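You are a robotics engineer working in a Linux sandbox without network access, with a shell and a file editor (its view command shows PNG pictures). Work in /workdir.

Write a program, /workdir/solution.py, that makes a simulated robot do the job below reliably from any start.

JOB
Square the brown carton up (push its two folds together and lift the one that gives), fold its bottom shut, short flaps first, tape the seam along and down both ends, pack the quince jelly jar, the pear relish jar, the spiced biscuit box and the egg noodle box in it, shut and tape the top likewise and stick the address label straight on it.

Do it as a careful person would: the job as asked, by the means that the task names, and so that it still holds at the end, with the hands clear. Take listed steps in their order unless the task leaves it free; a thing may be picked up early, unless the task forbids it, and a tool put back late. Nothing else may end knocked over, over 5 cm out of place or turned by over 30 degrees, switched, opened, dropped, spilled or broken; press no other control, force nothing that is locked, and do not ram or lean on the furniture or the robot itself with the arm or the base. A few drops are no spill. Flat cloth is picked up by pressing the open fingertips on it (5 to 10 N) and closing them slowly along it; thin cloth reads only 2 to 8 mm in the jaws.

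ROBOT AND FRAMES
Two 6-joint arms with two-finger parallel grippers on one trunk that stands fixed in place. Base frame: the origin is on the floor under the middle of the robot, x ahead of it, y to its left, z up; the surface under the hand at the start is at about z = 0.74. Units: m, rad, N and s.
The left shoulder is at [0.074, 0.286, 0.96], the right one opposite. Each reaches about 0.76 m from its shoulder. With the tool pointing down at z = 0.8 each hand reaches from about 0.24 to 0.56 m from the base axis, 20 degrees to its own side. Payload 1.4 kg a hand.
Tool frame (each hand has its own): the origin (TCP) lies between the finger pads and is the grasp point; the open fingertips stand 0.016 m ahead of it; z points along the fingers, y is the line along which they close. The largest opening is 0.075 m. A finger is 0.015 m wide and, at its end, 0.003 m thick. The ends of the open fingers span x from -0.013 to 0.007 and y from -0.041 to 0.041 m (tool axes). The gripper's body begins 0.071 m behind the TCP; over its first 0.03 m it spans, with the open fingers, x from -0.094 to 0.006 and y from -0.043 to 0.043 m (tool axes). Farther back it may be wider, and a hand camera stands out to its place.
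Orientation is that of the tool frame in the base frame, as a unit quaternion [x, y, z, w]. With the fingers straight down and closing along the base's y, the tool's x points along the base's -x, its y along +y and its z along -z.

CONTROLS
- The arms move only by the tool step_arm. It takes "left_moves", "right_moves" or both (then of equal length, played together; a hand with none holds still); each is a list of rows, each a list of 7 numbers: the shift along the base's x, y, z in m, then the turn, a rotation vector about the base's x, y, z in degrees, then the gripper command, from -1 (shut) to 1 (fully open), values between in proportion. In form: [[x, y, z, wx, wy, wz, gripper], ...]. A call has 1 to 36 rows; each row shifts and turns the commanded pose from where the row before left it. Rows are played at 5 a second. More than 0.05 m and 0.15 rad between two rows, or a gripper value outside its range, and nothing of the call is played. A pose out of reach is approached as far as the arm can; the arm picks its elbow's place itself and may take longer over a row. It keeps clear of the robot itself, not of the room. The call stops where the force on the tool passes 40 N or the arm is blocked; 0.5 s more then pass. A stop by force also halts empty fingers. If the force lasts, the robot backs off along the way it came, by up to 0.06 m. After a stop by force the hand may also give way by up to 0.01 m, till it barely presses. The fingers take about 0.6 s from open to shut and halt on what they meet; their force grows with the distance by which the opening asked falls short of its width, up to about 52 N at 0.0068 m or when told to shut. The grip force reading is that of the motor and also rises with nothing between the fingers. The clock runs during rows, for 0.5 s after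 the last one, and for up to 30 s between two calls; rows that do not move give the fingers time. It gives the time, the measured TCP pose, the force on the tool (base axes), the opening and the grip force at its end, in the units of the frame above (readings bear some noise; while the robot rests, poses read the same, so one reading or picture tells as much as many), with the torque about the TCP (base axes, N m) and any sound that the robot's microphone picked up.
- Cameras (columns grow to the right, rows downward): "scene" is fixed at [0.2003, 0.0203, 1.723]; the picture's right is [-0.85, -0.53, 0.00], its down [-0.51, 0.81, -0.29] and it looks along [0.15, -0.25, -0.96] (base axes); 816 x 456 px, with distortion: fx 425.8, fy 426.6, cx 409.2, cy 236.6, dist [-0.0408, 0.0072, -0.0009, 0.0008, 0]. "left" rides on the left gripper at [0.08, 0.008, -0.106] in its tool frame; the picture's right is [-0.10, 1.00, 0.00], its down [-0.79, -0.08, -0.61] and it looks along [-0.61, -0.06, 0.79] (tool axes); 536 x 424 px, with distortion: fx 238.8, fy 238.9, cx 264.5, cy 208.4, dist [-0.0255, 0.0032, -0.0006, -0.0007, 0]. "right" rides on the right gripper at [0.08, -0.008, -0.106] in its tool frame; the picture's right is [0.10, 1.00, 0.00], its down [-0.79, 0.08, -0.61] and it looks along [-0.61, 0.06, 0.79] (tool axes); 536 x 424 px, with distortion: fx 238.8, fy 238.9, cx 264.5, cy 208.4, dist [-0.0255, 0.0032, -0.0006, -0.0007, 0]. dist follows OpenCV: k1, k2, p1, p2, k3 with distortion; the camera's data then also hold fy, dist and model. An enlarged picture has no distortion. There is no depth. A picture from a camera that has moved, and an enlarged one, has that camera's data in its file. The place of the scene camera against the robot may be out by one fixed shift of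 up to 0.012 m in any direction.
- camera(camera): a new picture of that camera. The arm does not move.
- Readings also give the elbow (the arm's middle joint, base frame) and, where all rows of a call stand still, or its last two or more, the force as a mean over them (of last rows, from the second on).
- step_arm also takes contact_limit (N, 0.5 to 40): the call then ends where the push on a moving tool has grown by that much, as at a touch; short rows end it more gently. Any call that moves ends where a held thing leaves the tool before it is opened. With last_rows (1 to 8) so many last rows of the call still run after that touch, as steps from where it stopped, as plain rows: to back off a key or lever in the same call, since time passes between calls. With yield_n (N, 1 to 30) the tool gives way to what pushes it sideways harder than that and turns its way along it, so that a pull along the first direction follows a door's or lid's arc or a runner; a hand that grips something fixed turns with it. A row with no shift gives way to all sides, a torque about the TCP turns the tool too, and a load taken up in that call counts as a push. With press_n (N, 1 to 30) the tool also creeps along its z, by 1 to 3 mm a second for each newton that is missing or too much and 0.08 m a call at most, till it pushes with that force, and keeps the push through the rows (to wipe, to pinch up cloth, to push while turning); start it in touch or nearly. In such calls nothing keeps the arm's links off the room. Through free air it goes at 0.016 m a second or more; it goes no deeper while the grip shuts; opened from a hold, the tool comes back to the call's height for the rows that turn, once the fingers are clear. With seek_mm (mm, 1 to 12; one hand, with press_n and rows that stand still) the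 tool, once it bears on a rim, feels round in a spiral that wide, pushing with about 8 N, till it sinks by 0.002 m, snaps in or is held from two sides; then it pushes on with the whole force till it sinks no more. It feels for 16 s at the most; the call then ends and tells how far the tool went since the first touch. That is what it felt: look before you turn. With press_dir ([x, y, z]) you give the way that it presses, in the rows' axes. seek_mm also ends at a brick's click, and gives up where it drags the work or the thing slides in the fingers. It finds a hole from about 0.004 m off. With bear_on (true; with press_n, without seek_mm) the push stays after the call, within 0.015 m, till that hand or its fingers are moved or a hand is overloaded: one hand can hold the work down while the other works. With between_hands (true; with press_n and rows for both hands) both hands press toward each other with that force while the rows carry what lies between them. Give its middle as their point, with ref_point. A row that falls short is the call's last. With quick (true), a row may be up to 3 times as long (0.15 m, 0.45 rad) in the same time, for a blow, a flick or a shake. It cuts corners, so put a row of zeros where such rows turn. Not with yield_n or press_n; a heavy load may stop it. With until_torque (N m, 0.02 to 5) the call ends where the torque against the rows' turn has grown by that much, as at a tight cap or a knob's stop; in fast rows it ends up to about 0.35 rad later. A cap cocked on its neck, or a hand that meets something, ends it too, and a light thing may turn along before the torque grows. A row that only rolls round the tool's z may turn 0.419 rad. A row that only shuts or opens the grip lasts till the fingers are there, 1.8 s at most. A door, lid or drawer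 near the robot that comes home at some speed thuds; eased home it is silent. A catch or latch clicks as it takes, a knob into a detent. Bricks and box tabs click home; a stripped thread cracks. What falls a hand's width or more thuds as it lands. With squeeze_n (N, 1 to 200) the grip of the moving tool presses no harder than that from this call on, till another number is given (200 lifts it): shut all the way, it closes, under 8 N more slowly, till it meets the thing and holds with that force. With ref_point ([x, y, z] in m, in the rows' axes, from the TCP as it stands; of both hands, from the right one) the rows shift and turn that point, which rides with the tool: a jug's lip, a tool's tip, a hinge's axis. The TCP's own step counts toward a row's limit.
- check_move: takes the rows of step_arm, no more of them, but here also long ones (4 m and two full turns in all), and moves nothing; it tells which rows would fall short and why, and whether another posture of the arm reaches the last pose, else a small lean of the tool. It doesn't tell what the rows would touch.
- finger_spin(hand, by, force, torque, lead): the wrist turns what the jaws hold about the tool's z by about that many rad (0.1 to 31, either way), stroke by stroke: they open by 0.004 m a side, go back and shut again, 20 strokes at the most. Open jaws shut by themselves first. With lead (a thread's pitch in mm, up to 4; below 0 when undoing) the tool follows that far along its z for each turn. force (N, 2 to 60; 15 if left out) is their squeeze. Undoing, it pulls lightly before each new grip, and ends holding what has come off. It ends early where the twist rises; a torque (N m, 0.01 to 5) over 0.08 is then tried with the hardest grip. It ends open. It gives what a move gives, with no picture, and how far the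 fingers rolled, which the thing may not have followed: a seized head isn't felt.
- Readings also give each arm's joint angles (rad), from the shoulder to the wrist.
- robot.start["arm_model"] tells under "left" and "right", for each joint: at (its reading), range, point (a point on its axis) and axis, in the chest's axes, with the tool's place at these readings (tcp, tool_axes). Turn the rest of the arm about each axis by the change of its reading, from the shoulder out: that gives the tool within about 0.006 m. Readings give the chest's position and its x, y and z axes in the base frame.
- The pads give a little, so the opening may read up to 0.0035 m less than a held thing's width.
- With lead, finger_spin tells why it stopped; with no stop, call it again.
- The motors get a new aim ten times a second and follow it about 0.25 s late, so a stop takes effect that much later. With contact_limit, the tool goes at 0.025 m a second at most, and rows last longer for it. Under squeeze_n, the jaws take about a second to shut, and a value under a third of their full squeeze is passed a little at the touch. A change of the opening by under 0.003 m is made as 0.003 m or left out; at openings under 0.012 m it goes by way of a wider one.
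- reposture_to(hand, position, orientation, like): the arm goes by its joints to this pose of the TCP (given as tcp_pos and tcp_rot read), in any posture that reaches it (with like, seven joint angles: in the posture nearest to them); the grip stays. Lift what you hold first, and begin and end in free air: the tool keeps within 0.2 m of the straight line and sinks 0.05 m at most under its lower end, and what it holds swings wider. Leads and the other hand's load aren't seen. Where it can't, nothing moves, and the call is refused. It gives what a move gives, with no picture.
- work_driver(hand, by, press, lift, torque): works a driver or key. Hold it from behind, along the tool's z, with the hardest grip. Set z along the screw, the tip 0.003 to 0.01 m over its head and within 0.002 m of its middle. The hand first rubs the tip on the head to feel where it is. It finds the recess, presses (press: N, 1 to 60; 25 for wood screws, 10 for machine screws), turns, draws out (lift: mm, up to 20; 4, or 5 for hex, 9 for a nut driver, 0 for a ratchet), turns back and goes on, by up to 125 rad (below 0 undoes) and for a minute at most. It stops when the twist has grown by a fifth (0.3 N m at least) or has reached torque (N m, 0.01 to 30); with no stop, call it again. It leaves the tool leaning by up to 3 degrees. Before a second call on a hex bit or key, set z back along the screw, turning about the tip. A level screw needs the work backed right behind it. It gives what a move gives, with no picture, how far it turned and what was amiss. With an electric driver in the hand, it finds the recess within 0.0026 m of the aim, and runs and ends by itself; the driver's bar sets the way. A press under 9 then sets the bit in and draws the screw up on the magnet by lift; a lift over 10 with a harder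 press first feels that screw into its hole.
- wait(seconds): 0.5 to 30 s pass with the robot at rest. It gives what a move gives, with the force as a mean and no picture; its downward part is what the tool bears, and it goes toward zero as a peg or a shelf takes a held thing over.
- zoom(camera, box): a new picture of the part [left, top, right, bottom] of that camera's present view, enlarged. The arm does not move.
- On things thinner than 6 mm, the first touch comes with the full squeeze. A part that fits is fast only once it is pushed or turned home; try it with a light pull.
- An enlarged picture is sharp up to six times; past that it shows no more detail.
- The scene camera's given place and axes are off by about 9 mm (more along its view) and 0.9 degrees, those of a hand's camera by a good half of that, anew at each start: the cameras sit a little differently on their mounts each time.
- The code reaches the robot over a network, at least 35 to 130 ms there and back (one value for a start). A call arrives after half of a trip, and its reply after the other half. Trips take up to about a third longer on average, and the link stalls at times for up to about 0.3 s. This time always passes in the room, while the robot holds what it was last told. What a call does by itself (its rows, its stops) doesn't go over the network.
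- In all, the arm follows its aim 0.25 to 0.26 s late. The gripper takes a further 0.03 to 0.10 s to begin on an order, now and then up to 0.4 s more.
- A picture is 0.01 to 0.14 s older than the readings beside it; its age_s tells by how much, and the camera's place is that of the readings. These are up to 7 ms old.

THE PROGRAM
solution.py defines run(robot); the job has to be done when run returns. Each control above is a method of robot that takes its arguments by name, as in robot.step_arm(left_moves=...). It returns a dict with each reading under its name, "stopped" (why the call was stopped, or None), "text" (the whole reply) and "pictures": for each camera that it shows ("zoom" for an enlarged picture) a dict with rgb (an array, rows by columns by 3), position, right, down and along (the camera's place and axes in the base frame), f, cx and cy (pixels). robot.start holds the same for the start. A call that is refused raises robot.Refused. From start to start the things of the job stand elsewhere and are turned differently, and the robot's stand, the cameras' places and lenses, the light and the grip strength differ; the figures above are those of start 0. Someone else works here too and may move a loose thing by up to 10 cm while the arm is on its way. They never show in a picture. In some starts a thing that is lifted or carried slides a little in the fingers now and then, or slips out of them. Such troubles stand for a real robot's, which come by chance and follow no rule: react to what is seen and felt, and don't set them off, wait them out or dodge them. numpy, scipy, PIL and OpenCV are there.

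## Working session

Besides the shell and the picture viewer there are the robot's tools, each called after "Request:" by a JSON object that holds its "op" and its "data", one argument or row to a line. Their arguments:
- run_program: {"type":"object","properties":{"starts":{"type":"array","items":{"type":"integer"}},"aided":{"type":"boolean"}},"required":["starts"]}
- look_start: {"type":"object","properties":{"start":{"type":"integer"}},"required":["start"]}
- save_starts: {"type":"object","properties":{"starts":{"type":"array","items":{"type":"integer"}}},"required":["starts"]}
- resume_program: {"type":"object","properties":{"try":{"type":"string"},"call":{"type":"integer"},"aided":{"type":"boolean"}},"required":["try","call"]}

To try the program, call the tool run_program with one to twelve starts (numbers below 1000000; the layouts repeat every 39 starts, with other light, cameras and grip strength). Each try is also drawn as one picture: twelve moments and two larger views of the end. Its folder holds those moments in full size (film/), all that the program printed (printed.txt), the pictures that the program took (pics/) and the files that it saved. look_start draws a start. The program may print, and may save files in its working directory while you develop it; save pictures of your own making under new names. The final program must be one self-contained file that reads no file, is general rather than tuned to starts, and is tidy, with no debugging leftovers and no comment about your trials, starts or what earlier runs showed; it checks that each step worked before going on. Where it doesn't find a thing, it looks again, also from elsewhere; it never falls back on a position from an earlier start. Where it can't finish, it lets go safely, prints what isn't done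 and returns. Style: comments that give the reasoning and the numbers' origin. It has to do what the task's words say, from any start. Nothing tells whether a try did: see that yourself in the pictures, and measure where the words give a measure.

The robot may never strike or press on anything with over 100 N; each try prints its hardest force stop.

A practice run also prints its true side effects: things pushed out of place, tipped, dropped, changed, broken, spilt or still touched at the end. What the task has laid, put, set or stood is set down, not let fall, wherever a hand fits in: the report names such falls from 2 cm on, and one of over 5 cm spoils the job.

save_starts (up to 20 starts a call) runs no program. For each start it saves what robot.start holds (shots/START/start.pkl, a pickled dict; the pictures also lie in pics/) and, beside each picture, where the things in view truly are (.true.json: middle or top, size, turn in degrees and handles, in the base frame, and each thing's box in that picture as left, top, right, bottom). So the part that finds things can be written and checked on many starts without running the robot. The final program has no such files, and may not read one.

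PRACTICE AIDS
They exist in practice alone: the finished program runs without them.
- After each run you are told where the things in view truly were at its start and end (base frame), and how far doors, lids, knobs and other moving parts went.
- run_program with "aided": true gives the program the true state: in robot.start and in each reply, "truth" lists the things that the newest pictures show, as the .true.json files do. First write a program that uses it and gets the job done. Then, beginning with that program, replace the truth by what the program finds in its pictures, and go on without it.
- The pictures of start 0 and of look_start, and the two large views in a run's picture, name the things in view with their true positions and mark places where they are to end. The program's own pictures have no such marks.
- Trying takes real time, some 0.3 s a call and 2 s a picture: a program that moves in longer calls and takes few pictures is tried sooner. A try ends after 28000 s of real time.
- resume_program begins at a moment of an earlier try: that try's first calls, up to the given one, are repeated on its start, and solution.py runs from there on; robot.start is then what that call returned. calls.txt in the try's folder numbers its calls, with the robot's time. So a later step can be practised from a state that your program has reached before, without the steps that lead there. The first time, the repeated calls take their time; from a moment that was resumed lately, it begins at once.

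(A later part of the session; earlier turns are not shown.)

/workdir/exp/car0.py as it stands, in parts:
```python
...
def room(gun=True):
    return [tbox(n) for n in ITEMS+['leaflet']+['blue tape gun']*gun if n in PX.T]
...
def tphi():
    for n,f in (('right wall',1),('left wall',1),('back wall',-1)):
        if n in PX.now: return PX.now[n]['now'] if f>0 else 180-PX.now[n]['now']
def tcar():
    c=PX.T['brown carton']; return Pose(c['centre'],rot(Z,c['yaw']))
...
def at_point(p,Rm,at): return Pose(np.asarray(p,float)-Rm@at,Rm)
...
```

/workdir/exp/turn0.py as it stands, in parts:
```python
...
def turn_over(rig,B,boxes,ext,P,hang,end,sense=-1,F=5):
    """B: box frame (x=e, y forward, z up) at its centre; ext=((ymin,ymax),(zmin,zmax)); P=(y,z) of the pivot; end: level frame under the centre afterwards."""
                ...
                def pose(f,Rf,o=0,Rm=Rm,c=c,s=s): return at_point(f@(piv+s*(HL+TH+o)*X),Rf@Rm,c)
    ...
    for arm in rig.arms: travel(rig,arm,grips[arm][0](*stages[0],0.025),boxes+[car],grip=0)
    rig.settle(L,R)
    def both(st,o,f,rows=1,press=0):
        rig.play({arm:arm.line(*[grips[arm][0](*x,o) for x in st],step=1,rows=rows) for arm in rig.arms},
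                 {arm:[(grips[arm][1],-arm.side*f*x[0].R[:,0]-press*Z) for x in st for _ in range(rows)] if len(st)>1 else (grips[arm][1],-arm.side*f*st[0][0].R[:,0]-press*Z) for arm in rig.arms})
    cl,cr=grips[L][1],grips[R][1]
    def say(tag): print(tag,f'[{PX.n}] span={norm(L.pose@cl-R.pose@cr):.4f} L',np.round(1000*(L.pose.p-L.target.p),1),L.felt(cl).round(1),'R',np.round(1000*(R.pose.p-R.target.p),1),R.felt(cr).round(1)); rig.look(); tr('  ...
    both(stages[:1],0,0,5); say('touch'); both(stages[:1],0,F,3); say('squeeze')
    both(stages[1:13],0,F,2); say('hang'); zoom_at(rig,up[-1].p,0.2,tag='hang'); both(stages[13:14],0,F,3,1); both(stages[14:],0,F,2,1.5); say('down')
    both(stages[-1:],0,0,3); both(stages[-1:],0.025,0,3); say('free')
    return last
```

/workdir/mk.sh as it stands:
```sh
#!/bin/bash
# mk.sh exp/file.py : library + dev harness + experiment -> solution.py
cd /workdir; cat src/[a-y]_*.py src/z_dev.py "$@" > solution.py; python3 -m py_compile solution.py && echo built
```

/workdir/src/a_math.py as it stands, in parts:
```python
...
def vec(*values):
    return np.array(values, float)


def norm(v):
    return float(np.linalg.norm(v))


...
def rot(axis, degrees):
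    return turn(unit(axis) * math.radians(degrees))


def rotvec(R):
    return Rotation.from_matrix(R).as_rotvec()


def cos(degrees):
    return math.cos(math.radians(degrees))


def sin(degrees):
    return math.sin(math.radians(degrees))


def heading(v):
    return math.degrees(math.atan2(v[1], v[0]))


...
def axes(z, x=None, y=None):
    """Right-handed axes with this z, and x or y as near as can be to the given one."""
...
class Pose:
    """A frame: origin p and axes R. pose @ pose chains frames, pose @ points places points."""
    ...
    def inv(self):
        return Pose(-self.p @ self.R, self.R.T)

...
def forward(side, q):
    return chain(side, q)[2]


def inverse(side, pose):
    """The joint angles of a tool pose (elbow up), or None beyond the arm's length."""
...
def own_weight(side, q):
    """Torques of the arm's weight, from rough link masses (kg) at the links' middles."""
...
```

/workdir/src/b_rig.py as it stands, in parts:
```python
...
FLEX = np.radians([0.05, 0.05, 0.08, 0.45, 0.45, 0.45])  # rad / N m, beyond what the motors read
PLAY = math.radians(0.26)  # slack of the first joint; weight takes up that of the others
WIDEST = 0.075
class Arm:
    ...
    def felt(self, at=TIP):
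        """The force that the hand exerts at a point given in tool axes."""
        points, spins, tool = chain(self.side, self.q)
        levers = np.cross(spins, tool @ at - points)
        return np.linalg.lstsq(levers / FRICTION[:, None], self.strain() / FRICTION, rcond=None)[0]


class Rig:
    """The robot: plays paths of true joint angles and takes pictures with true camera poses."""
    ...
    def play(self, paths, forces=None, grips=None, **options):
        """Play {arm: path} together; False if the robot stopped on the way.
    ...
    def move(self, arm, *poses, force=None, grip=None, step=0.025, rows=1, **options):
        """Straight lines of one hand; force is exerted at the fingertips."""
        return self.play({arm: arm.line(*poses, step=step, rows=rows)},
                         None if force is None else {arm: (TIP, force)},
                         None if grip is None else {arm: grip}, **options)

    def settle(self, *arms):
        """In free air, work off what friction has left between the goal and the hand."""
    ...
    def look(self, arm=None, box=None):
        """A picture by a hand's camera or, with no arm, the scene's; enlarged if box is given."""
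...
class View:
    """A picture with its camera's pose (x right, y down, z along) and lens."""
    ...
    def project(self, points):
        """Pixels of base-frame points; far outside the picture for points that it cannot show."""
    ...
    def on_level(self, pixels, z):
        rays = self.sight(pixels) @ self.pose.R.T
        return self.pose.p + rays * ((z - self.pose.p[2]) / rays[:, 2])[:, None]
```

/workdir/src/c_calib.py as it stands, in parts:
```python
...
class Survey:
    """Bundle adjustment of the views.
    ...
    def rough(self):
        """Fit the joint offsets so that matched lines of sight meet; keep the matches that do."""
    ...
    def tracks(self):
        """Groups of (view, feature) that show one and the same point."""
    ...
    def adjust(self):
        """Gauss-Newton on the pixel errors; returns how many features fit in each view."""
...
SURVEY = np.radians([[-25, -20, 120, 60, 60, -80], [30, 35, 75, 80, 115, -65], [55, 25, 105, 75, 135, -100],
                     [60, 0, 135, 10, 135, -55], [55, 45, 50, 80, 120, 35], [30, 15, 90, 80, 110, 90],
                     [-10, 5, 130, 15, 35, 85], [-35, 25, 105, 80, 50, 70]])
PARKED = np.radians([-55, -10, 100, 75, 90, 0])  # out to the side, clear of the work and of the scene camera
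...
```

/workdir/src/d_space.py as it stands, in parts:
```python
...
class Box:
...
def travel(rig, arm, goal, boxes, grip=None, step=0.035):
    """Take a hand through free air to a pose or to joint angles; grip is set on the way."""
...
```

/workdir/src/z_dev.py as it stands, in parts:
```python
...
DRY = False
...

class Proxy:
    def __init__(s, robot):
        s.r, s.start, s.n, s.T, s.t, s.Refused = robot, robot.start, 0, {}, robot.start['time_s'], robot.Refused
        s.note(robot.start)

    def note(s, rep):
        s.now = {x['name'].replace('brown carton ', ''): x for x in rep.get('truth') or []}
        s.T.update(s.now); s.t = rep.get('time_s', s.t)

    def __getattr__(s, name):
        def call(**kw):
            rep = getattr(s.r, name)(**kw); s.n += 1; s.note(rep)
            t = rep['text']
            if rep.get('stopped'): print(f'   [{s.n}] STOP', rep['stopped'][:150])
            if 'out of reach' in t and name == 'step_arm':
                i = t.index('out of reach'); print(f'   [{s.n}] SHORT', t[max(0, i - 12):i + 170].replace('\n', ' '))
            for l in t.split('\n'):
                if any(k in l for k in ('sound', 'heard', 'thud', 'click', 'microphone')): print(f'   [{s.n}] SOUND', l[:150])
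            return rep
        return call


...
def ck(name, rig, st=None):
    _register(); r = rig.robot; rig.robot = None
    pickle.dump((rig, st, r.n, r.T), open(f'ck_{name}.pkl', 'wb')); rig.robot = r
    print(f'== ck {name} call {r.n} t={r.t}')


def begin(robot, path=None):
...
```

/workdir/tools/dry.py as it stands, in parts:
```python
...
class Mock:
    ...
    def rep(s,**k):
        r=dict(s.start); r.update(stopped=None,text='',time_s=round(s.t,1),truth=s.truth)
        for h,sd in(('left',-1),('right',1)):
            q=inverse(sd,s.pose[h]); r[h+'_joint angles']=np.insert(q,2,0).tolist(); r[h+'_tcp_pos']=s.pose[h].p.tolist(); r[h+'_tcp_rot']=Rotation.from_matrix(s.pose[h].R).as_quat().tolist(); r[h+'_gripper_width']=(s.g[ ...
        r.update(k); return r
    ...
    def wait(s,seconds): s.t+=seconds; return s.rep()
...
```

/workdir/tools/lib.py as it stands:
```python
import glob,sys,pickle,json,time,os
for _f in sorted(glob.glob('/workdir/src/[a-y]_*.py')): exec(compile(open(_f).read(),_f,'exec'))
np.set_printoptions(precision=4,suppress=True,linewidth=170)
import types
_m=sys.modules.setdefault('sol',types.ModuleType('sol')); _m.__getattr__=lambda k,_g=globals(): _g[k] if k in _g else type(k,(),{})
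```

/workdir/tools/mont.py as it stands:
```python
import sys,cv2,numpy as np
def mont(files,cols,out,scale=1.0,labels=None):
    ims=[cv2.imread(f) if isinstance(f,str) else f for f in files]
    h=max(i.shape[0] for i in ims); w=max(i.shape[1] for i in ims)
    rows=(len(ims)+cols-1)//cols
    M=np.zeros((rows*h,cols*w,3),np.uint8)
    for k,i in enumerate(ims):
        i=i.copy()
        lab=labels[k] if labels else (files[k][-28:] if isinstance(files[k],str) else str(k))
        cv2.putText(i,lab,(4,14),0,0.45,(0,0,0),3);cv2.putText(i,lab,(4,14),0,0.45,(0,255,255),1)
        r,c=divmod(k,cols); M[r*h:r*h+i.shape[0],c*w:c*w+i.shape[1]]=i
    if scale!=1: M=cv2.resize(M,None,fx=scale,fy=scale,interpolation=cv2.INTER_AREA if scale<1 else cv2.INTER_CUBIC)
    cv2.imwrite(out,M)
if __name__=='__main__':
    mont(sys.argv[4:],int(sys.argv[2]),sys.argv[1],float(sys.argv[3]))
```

Request:
{"op": "resume_program", "data": {
  "try": "runs/026_start28",
  "call": 128,
  "aided": true
}}

```text
start 28: the program ran to its end; ended at 350 s after 46 calls; force stops 0; side effects: none; picture: runs/027_start28/film.png
truly, at the start (base frame, m): quince jelly jar middle [0.365, 0.137, 0.782], turned -95.0 degrees; brown carton inside top [0.434, -0.153, 0.811], turned -115.0 degrees; pear relish jar middle [0.358, 0.042, 0.782], turned -95.0 degrees; spiced biscuit box middle [0.45, 0.135, 0.776], turned -95.0 degrees; egg noodle box middle [0.442, 0.025, 0.781], turned -95.0 degrees; address label middle [0.566, 0.073, 0.823], turned -95.0 degrees; brown carton back bottom flap middle [0.342, -0.259, 0.75], turned to 0.0 degrees (shut 90.0, open 0.0); brown carton back wall middle [0.419, -0.294, 0.75], turned to 178.0 degrees (shut 90.0, open 0.0); brown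 carton front bottom flap middle [0.398, -0.136, 0.742], turned to 0.0 degrees (shut 90.0, open 0.0); brown carton left bottom flap middle [0.413, -0.113, 0.748], turned to 0.0 degrees (shut 90.0, open 0.0); brown carton left wall middle [0.486, -0.146, 0.748], turned to 2.0 degrees (shut 90.0, open 0.0); brown carton back top flap middle [0.496, -0.33, 0.75], turned to 0.0 degrees (shut 90.0, open 0.0); brown carton front top flap middle [0.552, -0.207, 0.742], turned to 0.0 degrees (shut 90.0, open 0.0); brown carton left top flap middle [0.56, -0.18, 0.748], turned to 0.0 degrees (shut 90.0, open 0.0); blue tape gun middle [0.475, -0.551, 0.777], turned -11.0 degrees; parts board middle [0.491, 0.079, 0.744], turned -95.0 degrees
truly, at the end (base frame, m): brown carton middle [0.466, -0.147, 0.742], turned -94.0 degrees; quince jelly jar middle [0.366, 0.141, 0.782], turned -95.0 degrees; brown carton inside top [0.422, -0.144, 0.811], turned -94.0 degrees; pear relish jar middle [0.358, 0.045, 0.782], turned -95.0 degrees; spiced biscuit box middle [0.451, 0.137, 0.776], turned -95.0 degrees; egg noodle box middle [0.442, 0.028, 0.781], turned -95.0 degrees; address label middle [0.566, 0.076, 0.823], turned -95.0 degrees; brown carton left wall middle [0.472, -0.062, 0.811], turned to 80.3 degrees (shut 90.0, open 0.0); brown carton left bottom flap middle [0.391, -0.056, 0.811], turned to 0.5 degrees (shut 90.0, open 0.0); brown carton right wall middle [0.459, -0.255, 0.81], turned to 80.3 degrees (shut 90.0, open 0.0); brown carton right top flap middle [0.54, -0.26, 0.81], turned to 0.0 degrees (shut 90.0, open 0.0); brown carton left top flap middle [0.553, -0.067, 0.811], turned to 0.0 degrees (shut 90.0, open 0.0); brown carton back wall middle [0.465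, -0.17, 0.879], turned to 99.7 degrees (shut 90.0, open 0.0); brown carton back top flap middle [0.549, -0.175, 0.879], turned to 0.1 degrees (shut 90.0, open 0.0); brown carton back bottom flap middle [0.38, -0.164, 0.879], turned to 0.0 degrees (shut 90.0, open 0.0); brown carton right bottom flap middle [0.378, -0.249, 0.81], turned to 0.1 degrees (shut 90.0, open 0.0)
truly, parts that move: brown carton back bottom flap turns from 90 (shut) to 0 (open) degrees: 0 at the start, 0 to 0 on the way, 0 at the end; brown carton back wall turns from 90 (shut) to 0 (open) degrees: 178 at the start, 45 to 178 on the way, 99.7 at the end; brown carton front bottom flap turns from 90 (shut) to 0 (open) degrees: 0 at the start, -2 to 0 on the way, -0 at the end; brown carton left bottom flap turns from 90 (shut) to 0 (open) degrees: 0 at the start, 0 to 0.5 on the way, 0.5 at the end; brown carton left wall turns from 90 (shut) to 0 (open) degrees: 2 at the start, 2 to 135 on the way, 80.3 at the end; brown carton back top flap turns from 90 (shut) to 0 (open) degrees: 0 at the start, 0 to 0.1 on the way, 0.1 at the end; brown carton front top flap turns from 90 (shut) to 0 (open) degrees: 0 at the start, 0 to 0 on the way, 0 at the end; brown carton left top flap turns from 90 (shut) to 0 (open) degrees: 0 at the start, 0 to 0 on the way, 0 at the end
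F=0 hold=0 [134] phi=132.8 C=[0.5, -0.184, 0.742] R=[0.0199 0.0033 0.0983] F=[-0.5  1.6 -1.6]
  rest [136] phi=85.9 C=[0.5, -0.184, 0.742] R=[0.1422 0.0014 0.1254] F=[-0.5  0.6 -0.6]
F=3 hold=0 [139] phi=135.0 C=[0.5, -0.184, 0.742] R=[0.0154 0.0028 0.0946] F=[-0.5  2.9 -2.1]
  rest [141] phi=88.9 C=[0.5, -0.184, 0.742] R=[0.1415 0.0011 0.1249] F=[-0.6  0.4 -0.2]
F=3 hold=5 [145] phi=135.0 C=[0.5, -0.184, 0.742] R=[0.0151 0.0027 0.0947] F=[-0.5  2.8 -2.2]
  rest [147] phi=76.4 C=[0.5, -0.184, 0.742] R=[0.1416 0.0016 0.1304] F=[-0.4  0.8 -2.9]
F=6 hold=5 [151] phi=135.0 C=[0.499, -0.184, 0.742] R=[ 0.0114 -0.0003  0.0963] F=[-0.3  4.3 -4.3]
  rest [153] phi=76.0 C=[0.499, -0.184, 0.742] R=[0.1395 0.0002 0.1298] F=[-0.3  0.4 -2.2]
== ck sq call 155 t=313.2
best (35, 20, 90) room 0.41 clear 0.035
best (55, 65, -90) room 0.17 clear 0.035
touch [162] span=0.2001 L [ 0.9  1.5 -1.1] [-0.1 -0.2  0.5] R [ 1.5 -1.3 -5.7] [-1.4 -0.9  2.4]
     [163] C=[0.499, -0.174, 0.742] yaw=-90.0 tilt=0 bbf=0 bw=99 fbf=0 lbf=0 ltf=0 lw=81 rbf=0 rtf=0 rw=81
squeeze [164] span=0.1988 L [1.3 0.5 0. ] [ 0.  -5.2  0.6] R [ 1.  -1.  -5.9] [-1.5  3.9  2.8]
     [165] C=[0.498, -0.174, 0.742] yaw=-90.0 tilt=0 bbf=0 bw=99 fbf=0 lbf=0 ltf=0 lw=81 rbf=0 rtf=0 rw=81
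hang [166] span=0.1641 L [ 1.4 -9.   2.2] [ 0.4 -1.3  0.4] R [-7.7 22.6  9.2] [ 1.  -0.4 -0.2]
     [167] C=[0.466, -0.147, 0.742] yaw=-94.0 tilt=0 bbf=0 btf=0 bw=100 fbf=-0 lbf=0 ltf=0 lw=80 rbf=0 rtf=0 rw=80
down [170] span=0.1628 L [-5.9 -8.9 -6.6] [ 0.9 -1.4  0.5] R [-8.9 24.6 -0.5] [ 0.9 -0.7  0.4]
     [171] C=[0.466, -0.147, 0.742] yaw=-94.0 tilt=0 bbf=0 btf=0 bw=100 lbf=0 ltf=0 lw=80 rbf=0 rtf=0 rw=80
free [173] span=0.2466 L [ 0.4  1.4 -6.9] [ 1.9 -2.4  0.1] R [-3.1  1.7 -0.9] [ 0.9 -0.1 -0.4]
     [174] C=[0.466, -0.147, 0.742] yaw=-94.0 tilt=0 bbf=0 btf=0 bw=100 lbf=0 ltf=0 lw=80 rbf=0 rtf=0 rw=80
== ck up call 174 t=349.5
```

```bash
cd /workdir && ls runs/027_start28/film runs/027_start28/*.jpg && sed -n 155,176p runs/027_start28/calls.txt | cut -c1-150 && python3 tools/mont.py view/a.jpg 2 0.8 runs/027_start28/film/0[789]*.png runs/027_start28/film/10*.png runs/027_start28/k*hang.jpg
```

```text
runs/027_start28/k168_hang.jpg

runs/027_start28/film:
00_175s.png
01_199s.png
02_228s.png
03_260s.png
04_276s.png
05_284s.png
06_294s.png
07_308s.png
08_330s.png
09_337s.png
10_347s.png
11_350s.png
155 313.2 s step_arm
156 321.4 s step_arm
157 324.0 s step_arm
158 330.4 s step_arm
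159 331.4 s step_arm
160 332.4 s step_arm
161 333.4 s step_arm
162 335.2 s step_arm
163 335.3 s camera
164 336.5 s step_arm
165 336.6 s camera
166 342.1 s step_arm
167 342.2 s camera
168 342.3 s zoom
169 343.5 s step_arm
170 346.9 s step_arm
171 347.0 s camera
172 348.3 s step_arm
173 349.5 s step_arm
174 349.6 s camera
```

View /workdir/view/a.jpg

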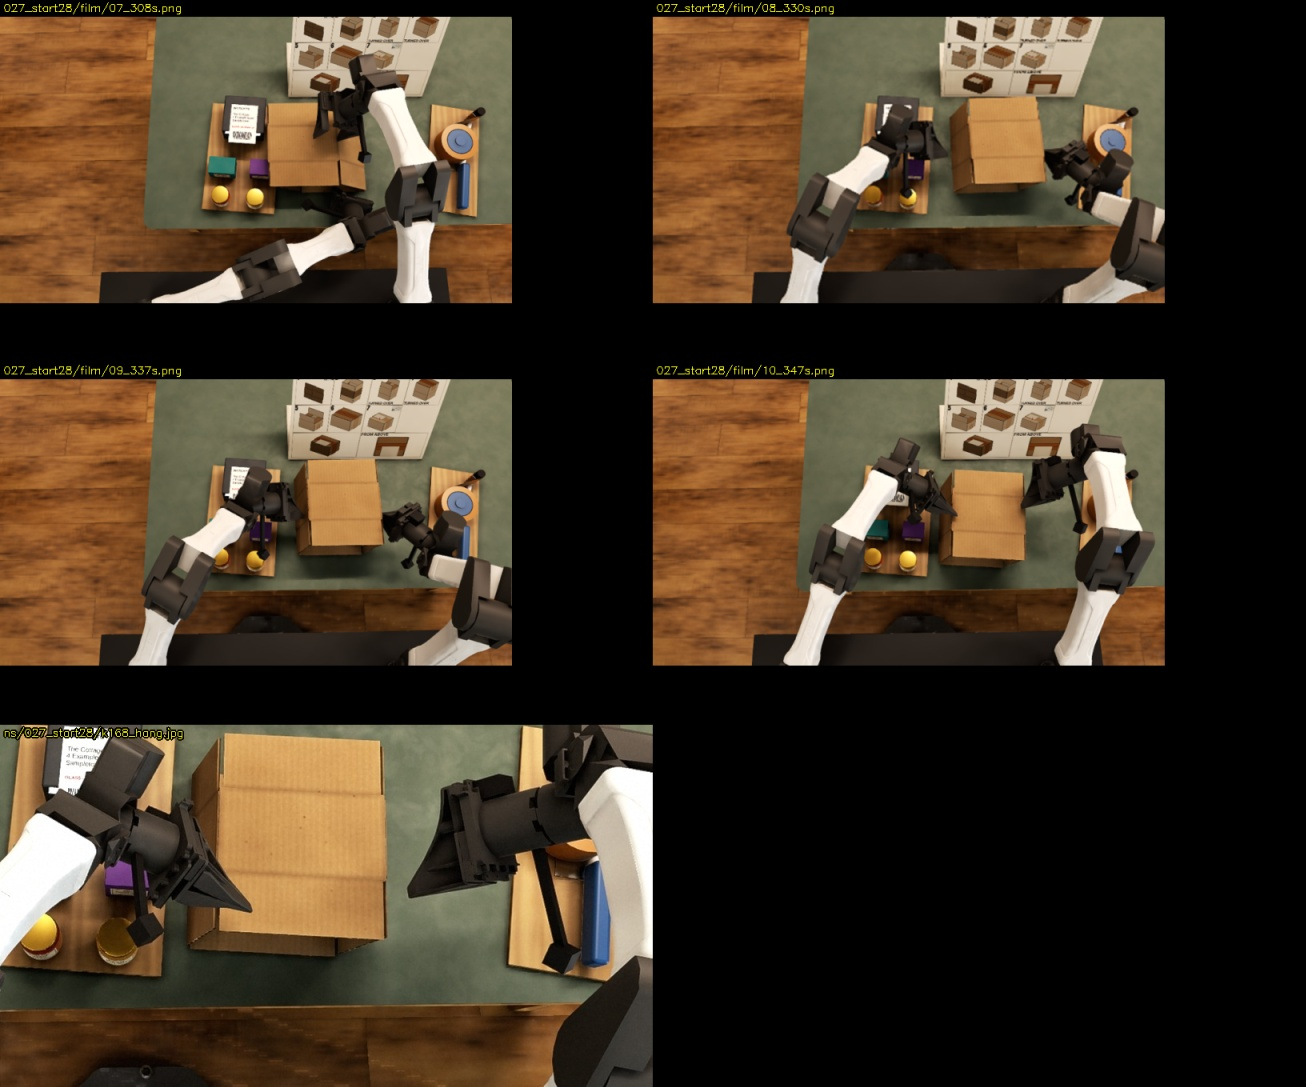

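```bash
cd /workdir && ls runs/027_start28/pics | tail -8 && cat runs/027_start28/pics/*zoom.json | tail -30 | tr -d ' \n' | cut -c1-600; echo; cat tools/t_cal.py; ls runs/016_start28/pics | head -50 | tr '\n' ' '
```

```text
202_scene.json
202_scene.png
203_zoom.json
203_zoom.png
206_scene.json
206_scene.png
209_scene.json
209_scene.png
{"position":[0.1835,0.0416,1.8287],"right":[-0.0102,-0.9999,0.0],"down":[-0.9649,0.0099,-0.2623],"along":[0.2622,-0.0027,-0.965],"f":1074.2,"cx":151.6,"cy":175.9,"age_s":0.044}

exec(open('/workdir/tools/lib.py').read())
D,S=pickle.load(open('runs/015_start28/views.pkl','rb'))
class R_: start=S
def build(ks):
    rig=Rig(R_); views=[]
    for k in ks:
        d=D[k]
        if d['h']=='scene': views.append(View(d['pic'])); continue
        arm=getattr(rig,d['h']); arm.read=np.delete(d['q'],2); arm.slack=-PLAY*np.sign(inverse(arm.side,Pose(*d['cmd']))[0]-arm.read[0])
        views.append(View(d['pic'],arm))
    return rig,views
def cal(ks):
    rig,views=build(ks); t=time.time(); s=Survey(views); t1=time.time(); s.rough(); t2=time.time(); c=s.adjust(); s.apply(rig)
    print('t',round(t1-t,1),round(t2-t1,1),round(time.time()-t2,1),c)
    for a in rig.arms: print(a.name,np.degrees(a.offset),a.mount.p)
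    return rig,s
def tests(side):
    return [inverse(side,Pose((x,y*side,z),R)) for x,y,z,R in ((0.4,-0.3,0.78,np.diag([-1.,1,-1])),(0.4,-0.0,0.78,np.diag([-1.,1,-1])),(0.4,-0.55,0.78,np.diag([-1.,1,-1])@rot(Z,90)),(0.45,-0.15,1.0,axes(X,x=-Z)),(0.45,0.15,0.85,axes(vec(0.7,0.7*side,-1),x=-Z)))]
if __name__=='__main__':
    full,s=cal([0]+list(range(1,23))+list(range(26,48)))
    pickle.dump((s.x,s.points),open('view/full.pkl','wb'))
    print('own rms deg',np.degrees(s.x[30:].reshape(-1,6).std(0)))
    for st in range(3):
        rig,s2=cal([0]+list(range(1+st,23,3))+list(range(26+st,48,3)))
        for a,b in zip(rig.arms,full.arms):
            print('  ',[np.round(1000*(forward(a.side,q+a.offset).p-forward(a.side,q+b.offset).p),1) for q in tests(a.side)])
        print('   sd',np.degrees(np.sqrt(np.diag(s2.doubt))[[0,1,2,3,4,5,12,13,14,15,16,17]]))
000_left.json 000_left.png 000_right.json 000_right.png 000_scene.json 000_scene.png 002_scene.json 002_scene.png 004_left.json 004_left.png 007_left.json 007_left.png 009_left.json 009_left.png 012_left.json 012_left.png 014_left.json 014_left.png 017_left.json 017_left.png 019_left.json 019_left.png 022_left.json 022_left.png 026_right.json 026_right.png 028_right.json 028_right.png 031_right.json 031_right.png 033_right.json 033_right.png 036_right.json 036_right.png 038_right.json 038_right.png 041_right.json 041_right.png 043_right.json 043_right.png 
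```

```bash
cd /workdir && cat >> tools/lib.py <<'E'
def loadpic(path):
    j=json.load(open(path+'.json')); j['rgb']=cv2.imread(path+'.png')[...,::-1]; return j
def loadck(p): return pickle.load(open('/workdir/runs/'+p,'rb'))
def calview(rig,path,start):
    """View of a saved picture with its calibrated pose (unloaded hand)."""
    v=View(loadpic(path)); nm=path.split('_')[-1]
    if norm(v.pose.p-rig.scene.p)<0.01: v.pose=rig.scene_error@v.pose; return v
    for arm in rig.arms:
        if nm not in (arm.name,'zoom'): continue
        m0=Pose(start[arm.name+'_tcp_pos'],Rotation.from_quat(start[arm.name+'_tcp_rot']).as_matrix()).inv()@View(start['pictures'][arm.name]).pose
        q=inverse(arm.side,v.pose@m0.inv()); v.pose=forward(arm.side,q+arm.offset+FLEX*own_weight(arm.side,q))@arm.mount; v.arm=arm; return v
def draw(v,pts,col=(255,0,0),s=1,img=None):
    for u in v.project(np.array(pts)).reshape(-1,2):
        if abs(u).max()<5000: cv2.drawMarker(v.rgb if img is None else img,(int(round((u[0]+.5)*s-.5)),int(round((u[1]+.5)*s-.5))),col,cv2.MARKER_CROSS,9,1)
E
cat > /tmp/t2.py <<'E'
exec(open('/workdir/tools/lib.py').read())
rig,_,_,T=loadck('016_start28/ck_cal.pkl'); S=pickle.load(open('shots/28/start.pkl','rb'))
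print(rig.scene_error@rig.scene.p-rig.scene.p,np.degrees(rotvec(rig.scene_error.R)))
B=Pose((0.491,0.079,0.748),rot(Z,-95)); G=Pose((0.476,-0.552,0.748),rot(Z,-101))
pts=[B@vec(x*0.105,y*0.165,0) for x in(-1,1) for y in(-1,1)]+[(0.365,0.137,0.816),(0.358,0.042,0.816)]
F=Pose((0.566,0.073,0.823),rot(Z,-95)); pts+=[F@vec(x*0.038,y*0.057,0) for x in(-1,1) for y in(-1,1)]
N=Pose((0.442,0.025,0.814),rot(Z,-95)); pts+=[N@vec(x*0.03,y*0.022,0) for x in(-1,1) for y in(-1,1)]
out=[]
for f in ('002_scene','007_left','017_left','031_right'):
    v=calview(rig,'runs/016_start28/pics/'+f,S); u=v.project(np.array(pts)); ok=(u>0).all(1)&(u<v.size).all(1); c=u[ok].mean(0)
    s=3 if 'scene' in f else 2; img=cv2.resize(v.rgb,None,fx=s,fy=s,interpolation=cv2.INTER_CUBIC); draw(v,pts,(255,0,255),s,img)
    x0,y0=np.clip((c*s-260).astype(int),0,np.array(img.shape[1::-1])-520); out.append(img[y0:y0+520,x0:x0+520])
cv2.imwrite('view/a.jpg',np.vstack([np.hstack(out[:2]),np.hstack(out[2:])])[...,::-1])
E
python3 /tmp/t2.py
```

```text
[ 0.0041 -0.0084  0.0065] [ 0.1893  1.3892 -1.6118]
```

View /workdir/view/a.jpg

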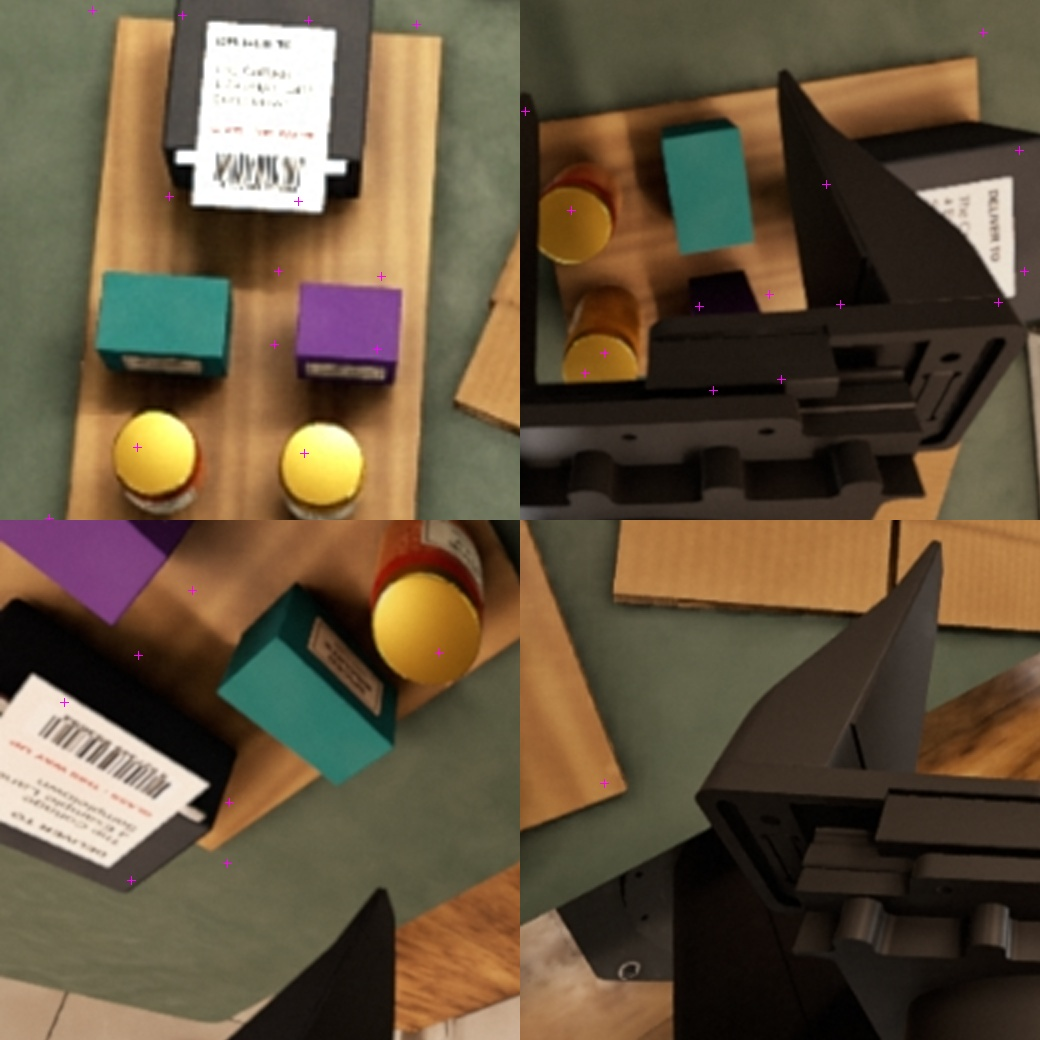

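```bash
cd /workdir && cat > /tmp/t3.py <<'E'
exec(open('/workdir/tools/lib.py').read())
S=pickle.load(open('shots/28/start.pkl','rb'))
print({k:v for k,v in S.items() if 'chest' in k})
class R_: start=S
def build():
    rig=Rig(R_); views=[]
    fs=sorted(f[:-4] for f in glob.glob('runs/016_start28/pics/*.png'))[3:20]
    prev={a:PARKED for a in rig.arms}
    for f in fs:
        nm=f.split('_')[-1]
        if nm=='scene': views.append(View(loadpic(f))); continue
        arm=getattr(rig,nm); v=View(loadpic(f)); arm.read=inverse(arm.side,v.pose@arm.mount.inv()); arm.aim=forward(arm.side,arm.read)
        k=np.abs(SURVEY-arm.read).sum(1).argmin(); d=SURVEY[k][0]-prev[arm][0]; prev[arm]=SURVEY[k]
        if abs(d)>0.01: arm.slack=-PLAY*np.sign(d)
        views.append(View(loadpic(f),arm))
    return rig,views
rig,views=build(); s=Survey(views); s.rough(); print('rough',np.degrees(s.x[[0,12]])); c=s.adjust(); print(c,np.degrees(s.x[:6]),np.degrees(s.x[12:18]))
print('sd',np.degrees(np.sqrt(np.diag(s.doubt))[[0,1,2,3,4,5,12,13,14,15,16,17]]))
print('mount',s.x[6:12],s.x[18:24],'scene',s.x[24:30]); print('own',np.degrees(s.x[30:].reshape(-1,6)).std(0))
tr=s.tracks(); kind=lambda t:''.join(sorted({views[v].arm.name[0] if views[v].arm else 's' for v,_ in t})); import collections; print(collections.Counter(map(kind,tr)))
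E
python3 /tmp/t3.py; grep -n "truth\|true" tools/ba*.py | head
```

```text
{'chest position': [-0.0001, 0.0, 0.96], 'chest axes': [[1.0, 0.0, 0.0], [0.0, 1.0, 0.0], [0.0, 0.0, 1.0]]}
rough [ 1.5014 -0.6344]
[159  32  19  23  51 105  37 115   6 115  58  68 113 149  98  88  54] [ 2.5074 -0.4868 -0.1864 -1.0601  1.9998  0.6332] [-1.0327  0.1188 -0.2998  3.0854  1.7342 -0.1284]
sd [0.0866 0.1138 0.1837 0.1405 0.0592 0.2893 0.0943 0.1004 0.1583 0.1175 0.0587 0.2883]
mount [-0.0019  0.0063 -0.0045  0.0037  0.0001 -0.0024] [ 0.0004 -0.0039 -0.0051  0.0026  0.0023  0.0013] scene [ 0.0039 -0.0092  0.0046  0.0051  0.0237 -0.0289]
own [0.0917 0.0684 0.0632 0.0671 0.0931 0.0866]
Counter({'lr': 171, 'lrs': 89, 'rs': 81, 'r': 47, 'l': 24, 'ls': 9})
```

```bash
cd /workdir && cat > /tmp/t4.py <<'E'
exec(open('/workdir/tools/lib.py').read())
rig,_,_,T=loadck('016_start28/ck_cal.pkl'); S=pickle.load(open('shots/28/start.pkl','rb'))
v=calview(rig,'runs/016_start28/pics/002_scene',S); r,g,b=v.rgb.astype(int).transpose(2,0,1)
def blob(mask,p):
    n,lab,st,c=cv2.connectedComponentsWithStats(mask.astype(np.uint8)); u=v.project(np.array(p)); k=1+np.argmin(np.linalg.norm(c[1:]-u,axis=1)+1e3*(st[1:,4]<100))
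    cs,_=cv2.findContours((lab==k).astype(np.uint8),0,1); m=cv2.moments(cv2.convexHull(cs[0])); return v.on_level([[m['m10']/m['m00'],m['m01']/m['m00']]],p[2])[0]
P=[(0.365,0.137,0.816),(0.358,0.042,0.816),(0.566,0.073,0.823),(0.442,0.025,0.814)]
Q=[blob((r>235)&(g>190)&(b<200),P[0]),blob((r>235)&(g>190)&(b<200),P[1]),blob((b>200),P[2]),blob((b>g+45)&(b>110),P[3])]
G=Pose((0.475,-0.551,0.801),rot(Z,-11))@vec(0.03,0.01,0); P.append(G); Q.append(blob((b>r+40)&(b>130),G))
P,Q=np.array(P),np.array(Q); print((Q-P).round(4))
f=lambda x:((P@rot(Z,x[2]).T+(x[0],x[1],0)-Q)[:,:2]).ravel(); r=least_squares(f,np.zeros(3)); print(r.x,f(r.x))
E
python3 /tmp/t4.py
```

```text
[[ 0.0017 -0.0149  0.    ]
 [-0.0041 -0.0119  0.    ]
 [-0.0078 -0.0146  0.    ]
 [-0.008  -0.0118 -0.    ]
 [-0.0158 -0.0163 -0.    ]]
[-0.0057 -0.0055 -1.0719] [-0.005   0.0025 -0.0009 -0.0003  0.0034 -0.0015  0.0027 -0.002  -0.0003  0.0014]
```

```bash
cd /workdir
python3 - <<'E'
s=open('/workdir/src/z_dev.py').read()
s=s.replace('''        s.now = {x['name'].replace('brown carton ', ''): x for x in rep.get('truth') or []}''','''        s.now = {x['name'].replace('brown carton ', ''): tmap(x) for x in rep.get('truth') or []}''')
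s=s.replace('''class Proxy:''','''TMAP = Pose((-0.005, -0.004, 0), rot(Z, -1.25))


def tmap(x):
    x = dict(x)
    for k in ('centre', 'pivot', 'top', 'handles'):
        if k in x: x[k] = (TMAP @ x[k]).round(4).tolist()
    if 'axis' in x: x['axis'] = (TMAP.R @ x['axis']).tolist()
    if 'yaw' in x: x['yaw'] += heading(TMAP.R[:, 0])
    return x


class Proxy:''')
open('/workdir/src/z_dev.py','w').write(s)
s=open('/workdir/exp/turn0.py').read()
s=s.replace("both(stages[1:13],0,F,2); say('hang');","""
    for k in (1,3,5,7,10):
        both(stages[k:k+2+(k>6)],0,F,2); say(f'up {k}')
        if not DRY and norm(L.pose@cl-R.pose@cr)<0.188: both(stages[k+1:k+2],0.03,0,4); return None
    pass;""")
open('/workdir/exp/turn0.py','w').write(s)
E
cat > exp/e16.py <<'E'
def run(robot):
    rig,K=begin(robot,'026_start28/ck_over.pkl'); L,R=rig.arms
    K=TMAP@Pose((0.5,-0.184,0.742),rot(Z,-90)); e,a=K.R[:,0],K.R[:,1]
    def st(tag): rig.look(); print(tag,f'[{PX.n}] phi={tphi()} C={PX.now.get("brown carton",{}).get("centre")} R={K.inv()@(R.pose@at)} F={R.felt(at).round(1)}')
    Rm=axes(-Z*cos(25)-e*sin(25),x=-a); sg=np.sign(Rm[:,1]@e); at=vec(-0.001,sg*0.0375,0.016)
    def nrm(phi): return -e*sin(phi)+Z*cos(phi)
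    def P(phi,back=0): return at_point(K@vec(0.095+0.122*cos(phi),0,0.0015+0.122*sin(phi))-(0.0035+back)*nrm(phi),Rm,at)
    car=Box(K+0.068*Z,(0.21,0.24,0.14))
    travel(rig,R,P(90,0.03),room()+[car],grip=WIDEST); rig.settle(R)
    for F,hold in ((3,0),(3,25)):
        rig.move(R,*[P(p) for p in range(95,136,10)],step=0.015)
        if F: rig.play({R:[R.goal]*3},{R:(at,F*nrm(135))})
        if hold: rig.robot.wait(seconds=hold)
        st(f'F={F} hold={hold}')
        rig.move(R,*[P(p) for p in range(125,94,-10)],P(95,0.04),step=0.012); st('  rest')
    rig.move(L,L.target+0.01*Z,step=0.005); rig.move(L,L.target-0.05*a+0.03*Z); ck('sq',rig,K)
    for F in (5,10):
        phi=90 if DRY else tphi()
        if not DRY: K=tcar()
        B=Pose(K@vec(0.0675*cos(phi),0,0.069),K.R); B.p[2]=0.811
        S=turn_over(rig,B,room(),((-0.119,0.119),(-0.071,0.071)),(-0.035,0.025),55,Pose((0.44,-0.19,0),rot(Z,-85)),F=F)
        if S: break
        rig.look()
    ck('up',rig,S)
E
./mk.sh exp/car0.py exp/turn0.py exp/e16.py && python3 tools/dry.py -v | grep -E "best|dry|Error|Trouble"
```

```text
built
best (35, 20, 90) room 0.43 clear 0.034
best (55, 65, -90) room 0.27 clear 0.043
dry run ok, robot time 82
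```

Request:
{"op": "resume_program", "data": {
  "try": "runs/026_start28",
  "call": 128,
  "aided": true
}}

```text
start 28: the program ran to its end; ended at 355 s after 43 calls; force stops 0; side effects: parcel back is still touched; picture: runs/028_start28/film.png
truly, at the start (base frame, m): quince jelly jar middle [0.365, 0.137, 0.782], turned -95.0 degrees; brown carton inside top [0.434, -0.153, 0.811], turned -115.0 degrees; pear relish jar middle [0.358, 0.042, 0.782], turned -95.0 degrees; spiced biscuit box middle [0.45, 0.135, 0.776], turned -95.0 degrees; egg noodle box middle [0.442, 0.025, 0.781], turned -95.0 degrees; address label middle [0.566, 0.073, 0.823], turned -95.0 degrees; brown carton back bottom flap middle [0.342, -0.259, 0.75], turned to 0.0 degrees (shut 90.0, open 0.0); brown carton back wall middle [0.419, -0.294, 0.75], turned to 178.0 degrees (shut 90.0, open 0.0); brown carton front bottom flap middle [0.398, -0.136, 0.742], turned to 0.0 degrees (shut 90.0, open 0.0); brown carton left bottom flap middle [0.413, -0.113, 0.748], turned to 0.0 degrees (shut 90.0, open 0.0); brown carton left wall middle [0.486, -0.146, 0.748], turned to 2.0 degrees (shut 90.0, open 0.0); brown carton back top flap middle [0.496, -0.33, 0.75], turned to 0.0 degrees (shut 90.0, open 0.0); brown carton front top flap middle [0.552, -0.207, 0.742], turned to 0.0 degrees (shut 90.0, open 0.0); brown carton left top flap middle [0.56, -0.18, 0.748], turned to 0.0 degrees (shut 90.0, open 0.0); blue tape gun middle [0.475, -0.551, 0.777], turned -11.0 degrees; parts board middle [0.491, 0.079, 0.744], turned -95.0 degrees
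truly, at the end (base frame, m): brown carton middle [0.45, -0.121, 0.742], turned -93.0 degrees; quince jelly jar middle [0.366, 0.141, 0.782], turned -95.0 degrees; brown carton inside top [0.406, -0.119, 0.811], turned -93.0 degrees; pear relish jar middle [0.358, 0.045, 0.782], turned -95.0 degrees; spiced biscuit box middle [0.451, 0.137, 0.776], turned -95.0 degrees; egg noodle box middle [0.442, 0.028, 0.781], turned -95.0 degrees; address label middle [0.566, 0.076, 0.823], turned -95.0 degrees; brown carton left wall middle [0.456, -0.027, 0.811], turned to 87.4 degrees (shut 90.0, open 0.0); brown carton back wall middle [0.45, -0.127, 0.88], turned to 92.6 degrees (shut 90.0, open 0.0); brown carton left bottom flap middle [0.375, -0.023, 0.811], turned to 0.5 degrees (shut 90.0, open 0.0); brown carton back bottom flap middle [0.365, -0.122, 0.88], turned to 0.0 degrees (shut 90.0, open 0.0); brown carton right wall middle [0.445, -0.221, 0.811], turned to 87.4 degrees (shut 90.0, open 0.0); brown carton left top flap middle [0.537, -0.032, 0.811], turned to 0.9 degrees (shut 90.0, open 0.0); brown carton right bottom flap middle [0.364, -0.216, 0.811], turned to 0.1 degrees (shut 90.0, open 0.0); brown carton back top flap middle [0.535, -0.132, 0.88], turned to 0.0 degrees (shut 90.0, open 0.0); brown carton right top flap middle [0.526, -0.225, 0.811], turned to 0.0 degrees (shut 90.0, open 0.0)
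truly, parts that move: brown carton back bottom flap turns from 90 (shut) to 0 (open) degrees: 0 at the start, 0 to 0 on the way, 0 at the end; brown carton back wall turns from 90 (shut) to 0 (open) degrees: 178 at the start, 45 to 178 on the way, 92.6 at the end; brown carton front bottom flap turns from 90 (shut) to 0 (open) degrees: 0 at the start, 0 to 0 on the way, 0 at the end; brown carton left bottom flap turns from 90 (shut) to 0 (open) degrees: 0 at the start, 0 to 0.5 on the way, 0.5 at the end; brown carton left wall turns from 90 (shut) to 0 (open) degrees: 2 at the start, 2 to 135 on the way, 87.4 at the end; brown carton back top flap turns from 90 (shut) to 0 (open) degrees: 0 at the start, 0 to 0 on the way, 0 at the end; brown carton front top flap turns from 90 (shut) to 0 (open) degrees: 0 at the start, 0 to 0.1 on the way, 0.1 at the end; brown carton left top flap turns from 90 (shut) to 0 (open) degrees: 0 at the start, 0 to 0.9 on the way, 0.9 at the end
F=3 hold=0 [134] phi=134.0 C=[0.4909, -0.1989, 0.742] R=[0.0092 0.0065 0.0921] F=[-0.5  2.  -2.6]
  rest [136] phi=86.8 C=[0.4909, -0.1989, 0.742] R=[0.1287 0.0051 0.1337] F=[-0.6  0.4 -2.3]
F=3 hold=25 [140] phi=135.0 C=[0.4909, -0.1989, 0.742] R=[0.0077 0.0066 0.0908] F=[-0.7  1.6 -1.8]
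  rest [142] phi=92.2 C=[0.4909, -0.1989, 0.742] R=[0.1287 0.0055 0.134 ] F=[-0.3  0.6 -3.3]
== ck sq call 144 t=311.5
best (35, 20, 90) room 0.43 clear 0.034
best (55, 65, -90) room 0.27 clear 0.043
touch [151] span=0.2035 L [-0.5  4.2  0.7] [-0.1 -1.1 -0.6] R [-0.4 -2.  -4.9] [-0.4 -0.1  2.1]
     [152] C=[0.4898, -0.1998, 0.742] yaw=-91.25 tilt=0 bbf=0 btf=0 bw=88 fbf=-0 lbf=0 ltf=0 lw=92 rbf=0 rtf=0 rw=92
squeeze [153] span=0.1984 L [-1.8  1.7  0.9] [ 0.1 -5.4  0.1] R [-2.   0.5 -5.1] [-1.2  4.1  2.6]
     [154] C=[0.4899, -0.1968, 0.742] yaw=-91.25 tilt=0 bbf=0 btf=0 bw=91 fbf=0 lbf=0 ltf=0 lw=89 rbf=0 rtf=0 rw=89
up 1 [155] span=0.1877 L [-2.1 -4.6  4.5] [-0.1 -3.4 -0. ] R [-5.9  4.9 -7.3] [0.  3.6 2.5]
     [156] C=[0.4714, -0.1724, 0.757] yaw=-90.25 tilt=9 bbf=0 btf=0 bw=113 fbf=0 lbf=0 ltf=0 lw=67 rbf=0 rtf=0 rw=67
best (35, 20, 90) room 0.43 clear 0.031
best (55, 65, -90) room 0.27 clear 0.043
touch [164] span=0.1990 L [ 3.4 -3.1  8.4] [ 0.1 -0.3 -1.2] R [ 3.6 -4.9  2.4] [-0.3  0.8  0. ]
     [165] C=[0.4705, -0.1684, 0.742] yaw=-91.25 tilt=0 bbf=0 btf=0 bw=102 fbf=0 lbf=0 ltf=0 lw=78 rbf=0 rtf=0 rw=78
squeeze [166] span=0.1964 L [ 8.5 -7.3 16.4] [-0.5 -9.6 -1.3] R [ 3.2 -5.9  3.3] [ 0.6 11.2 -0.1]
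     [167] C=[0.4705, -0.1684, 0.743] yaw=-91.25 tilt=1 bbf=0 btf=0 bw=104 fbf=0 lbf=0 ltf=0 lw=76 rbf=0 rtf=0 rw=76
up 1 [168] span=0.1434 L [ -7.7 -27.9  20.5] [ 0.  -1.3  0.2] R [-14.4  25.2   3.8] [0.3 4.6 0.6]
     [169] C=[0.4442, -0.1358, 0.746] yaw=-93.25 tilt=3 bbf=0 btf=0 bw=104 lbf=0 ltf=1 lw=76 rbf=0 rtf=0 rw=76
== ck up call 171 t=354.4
```

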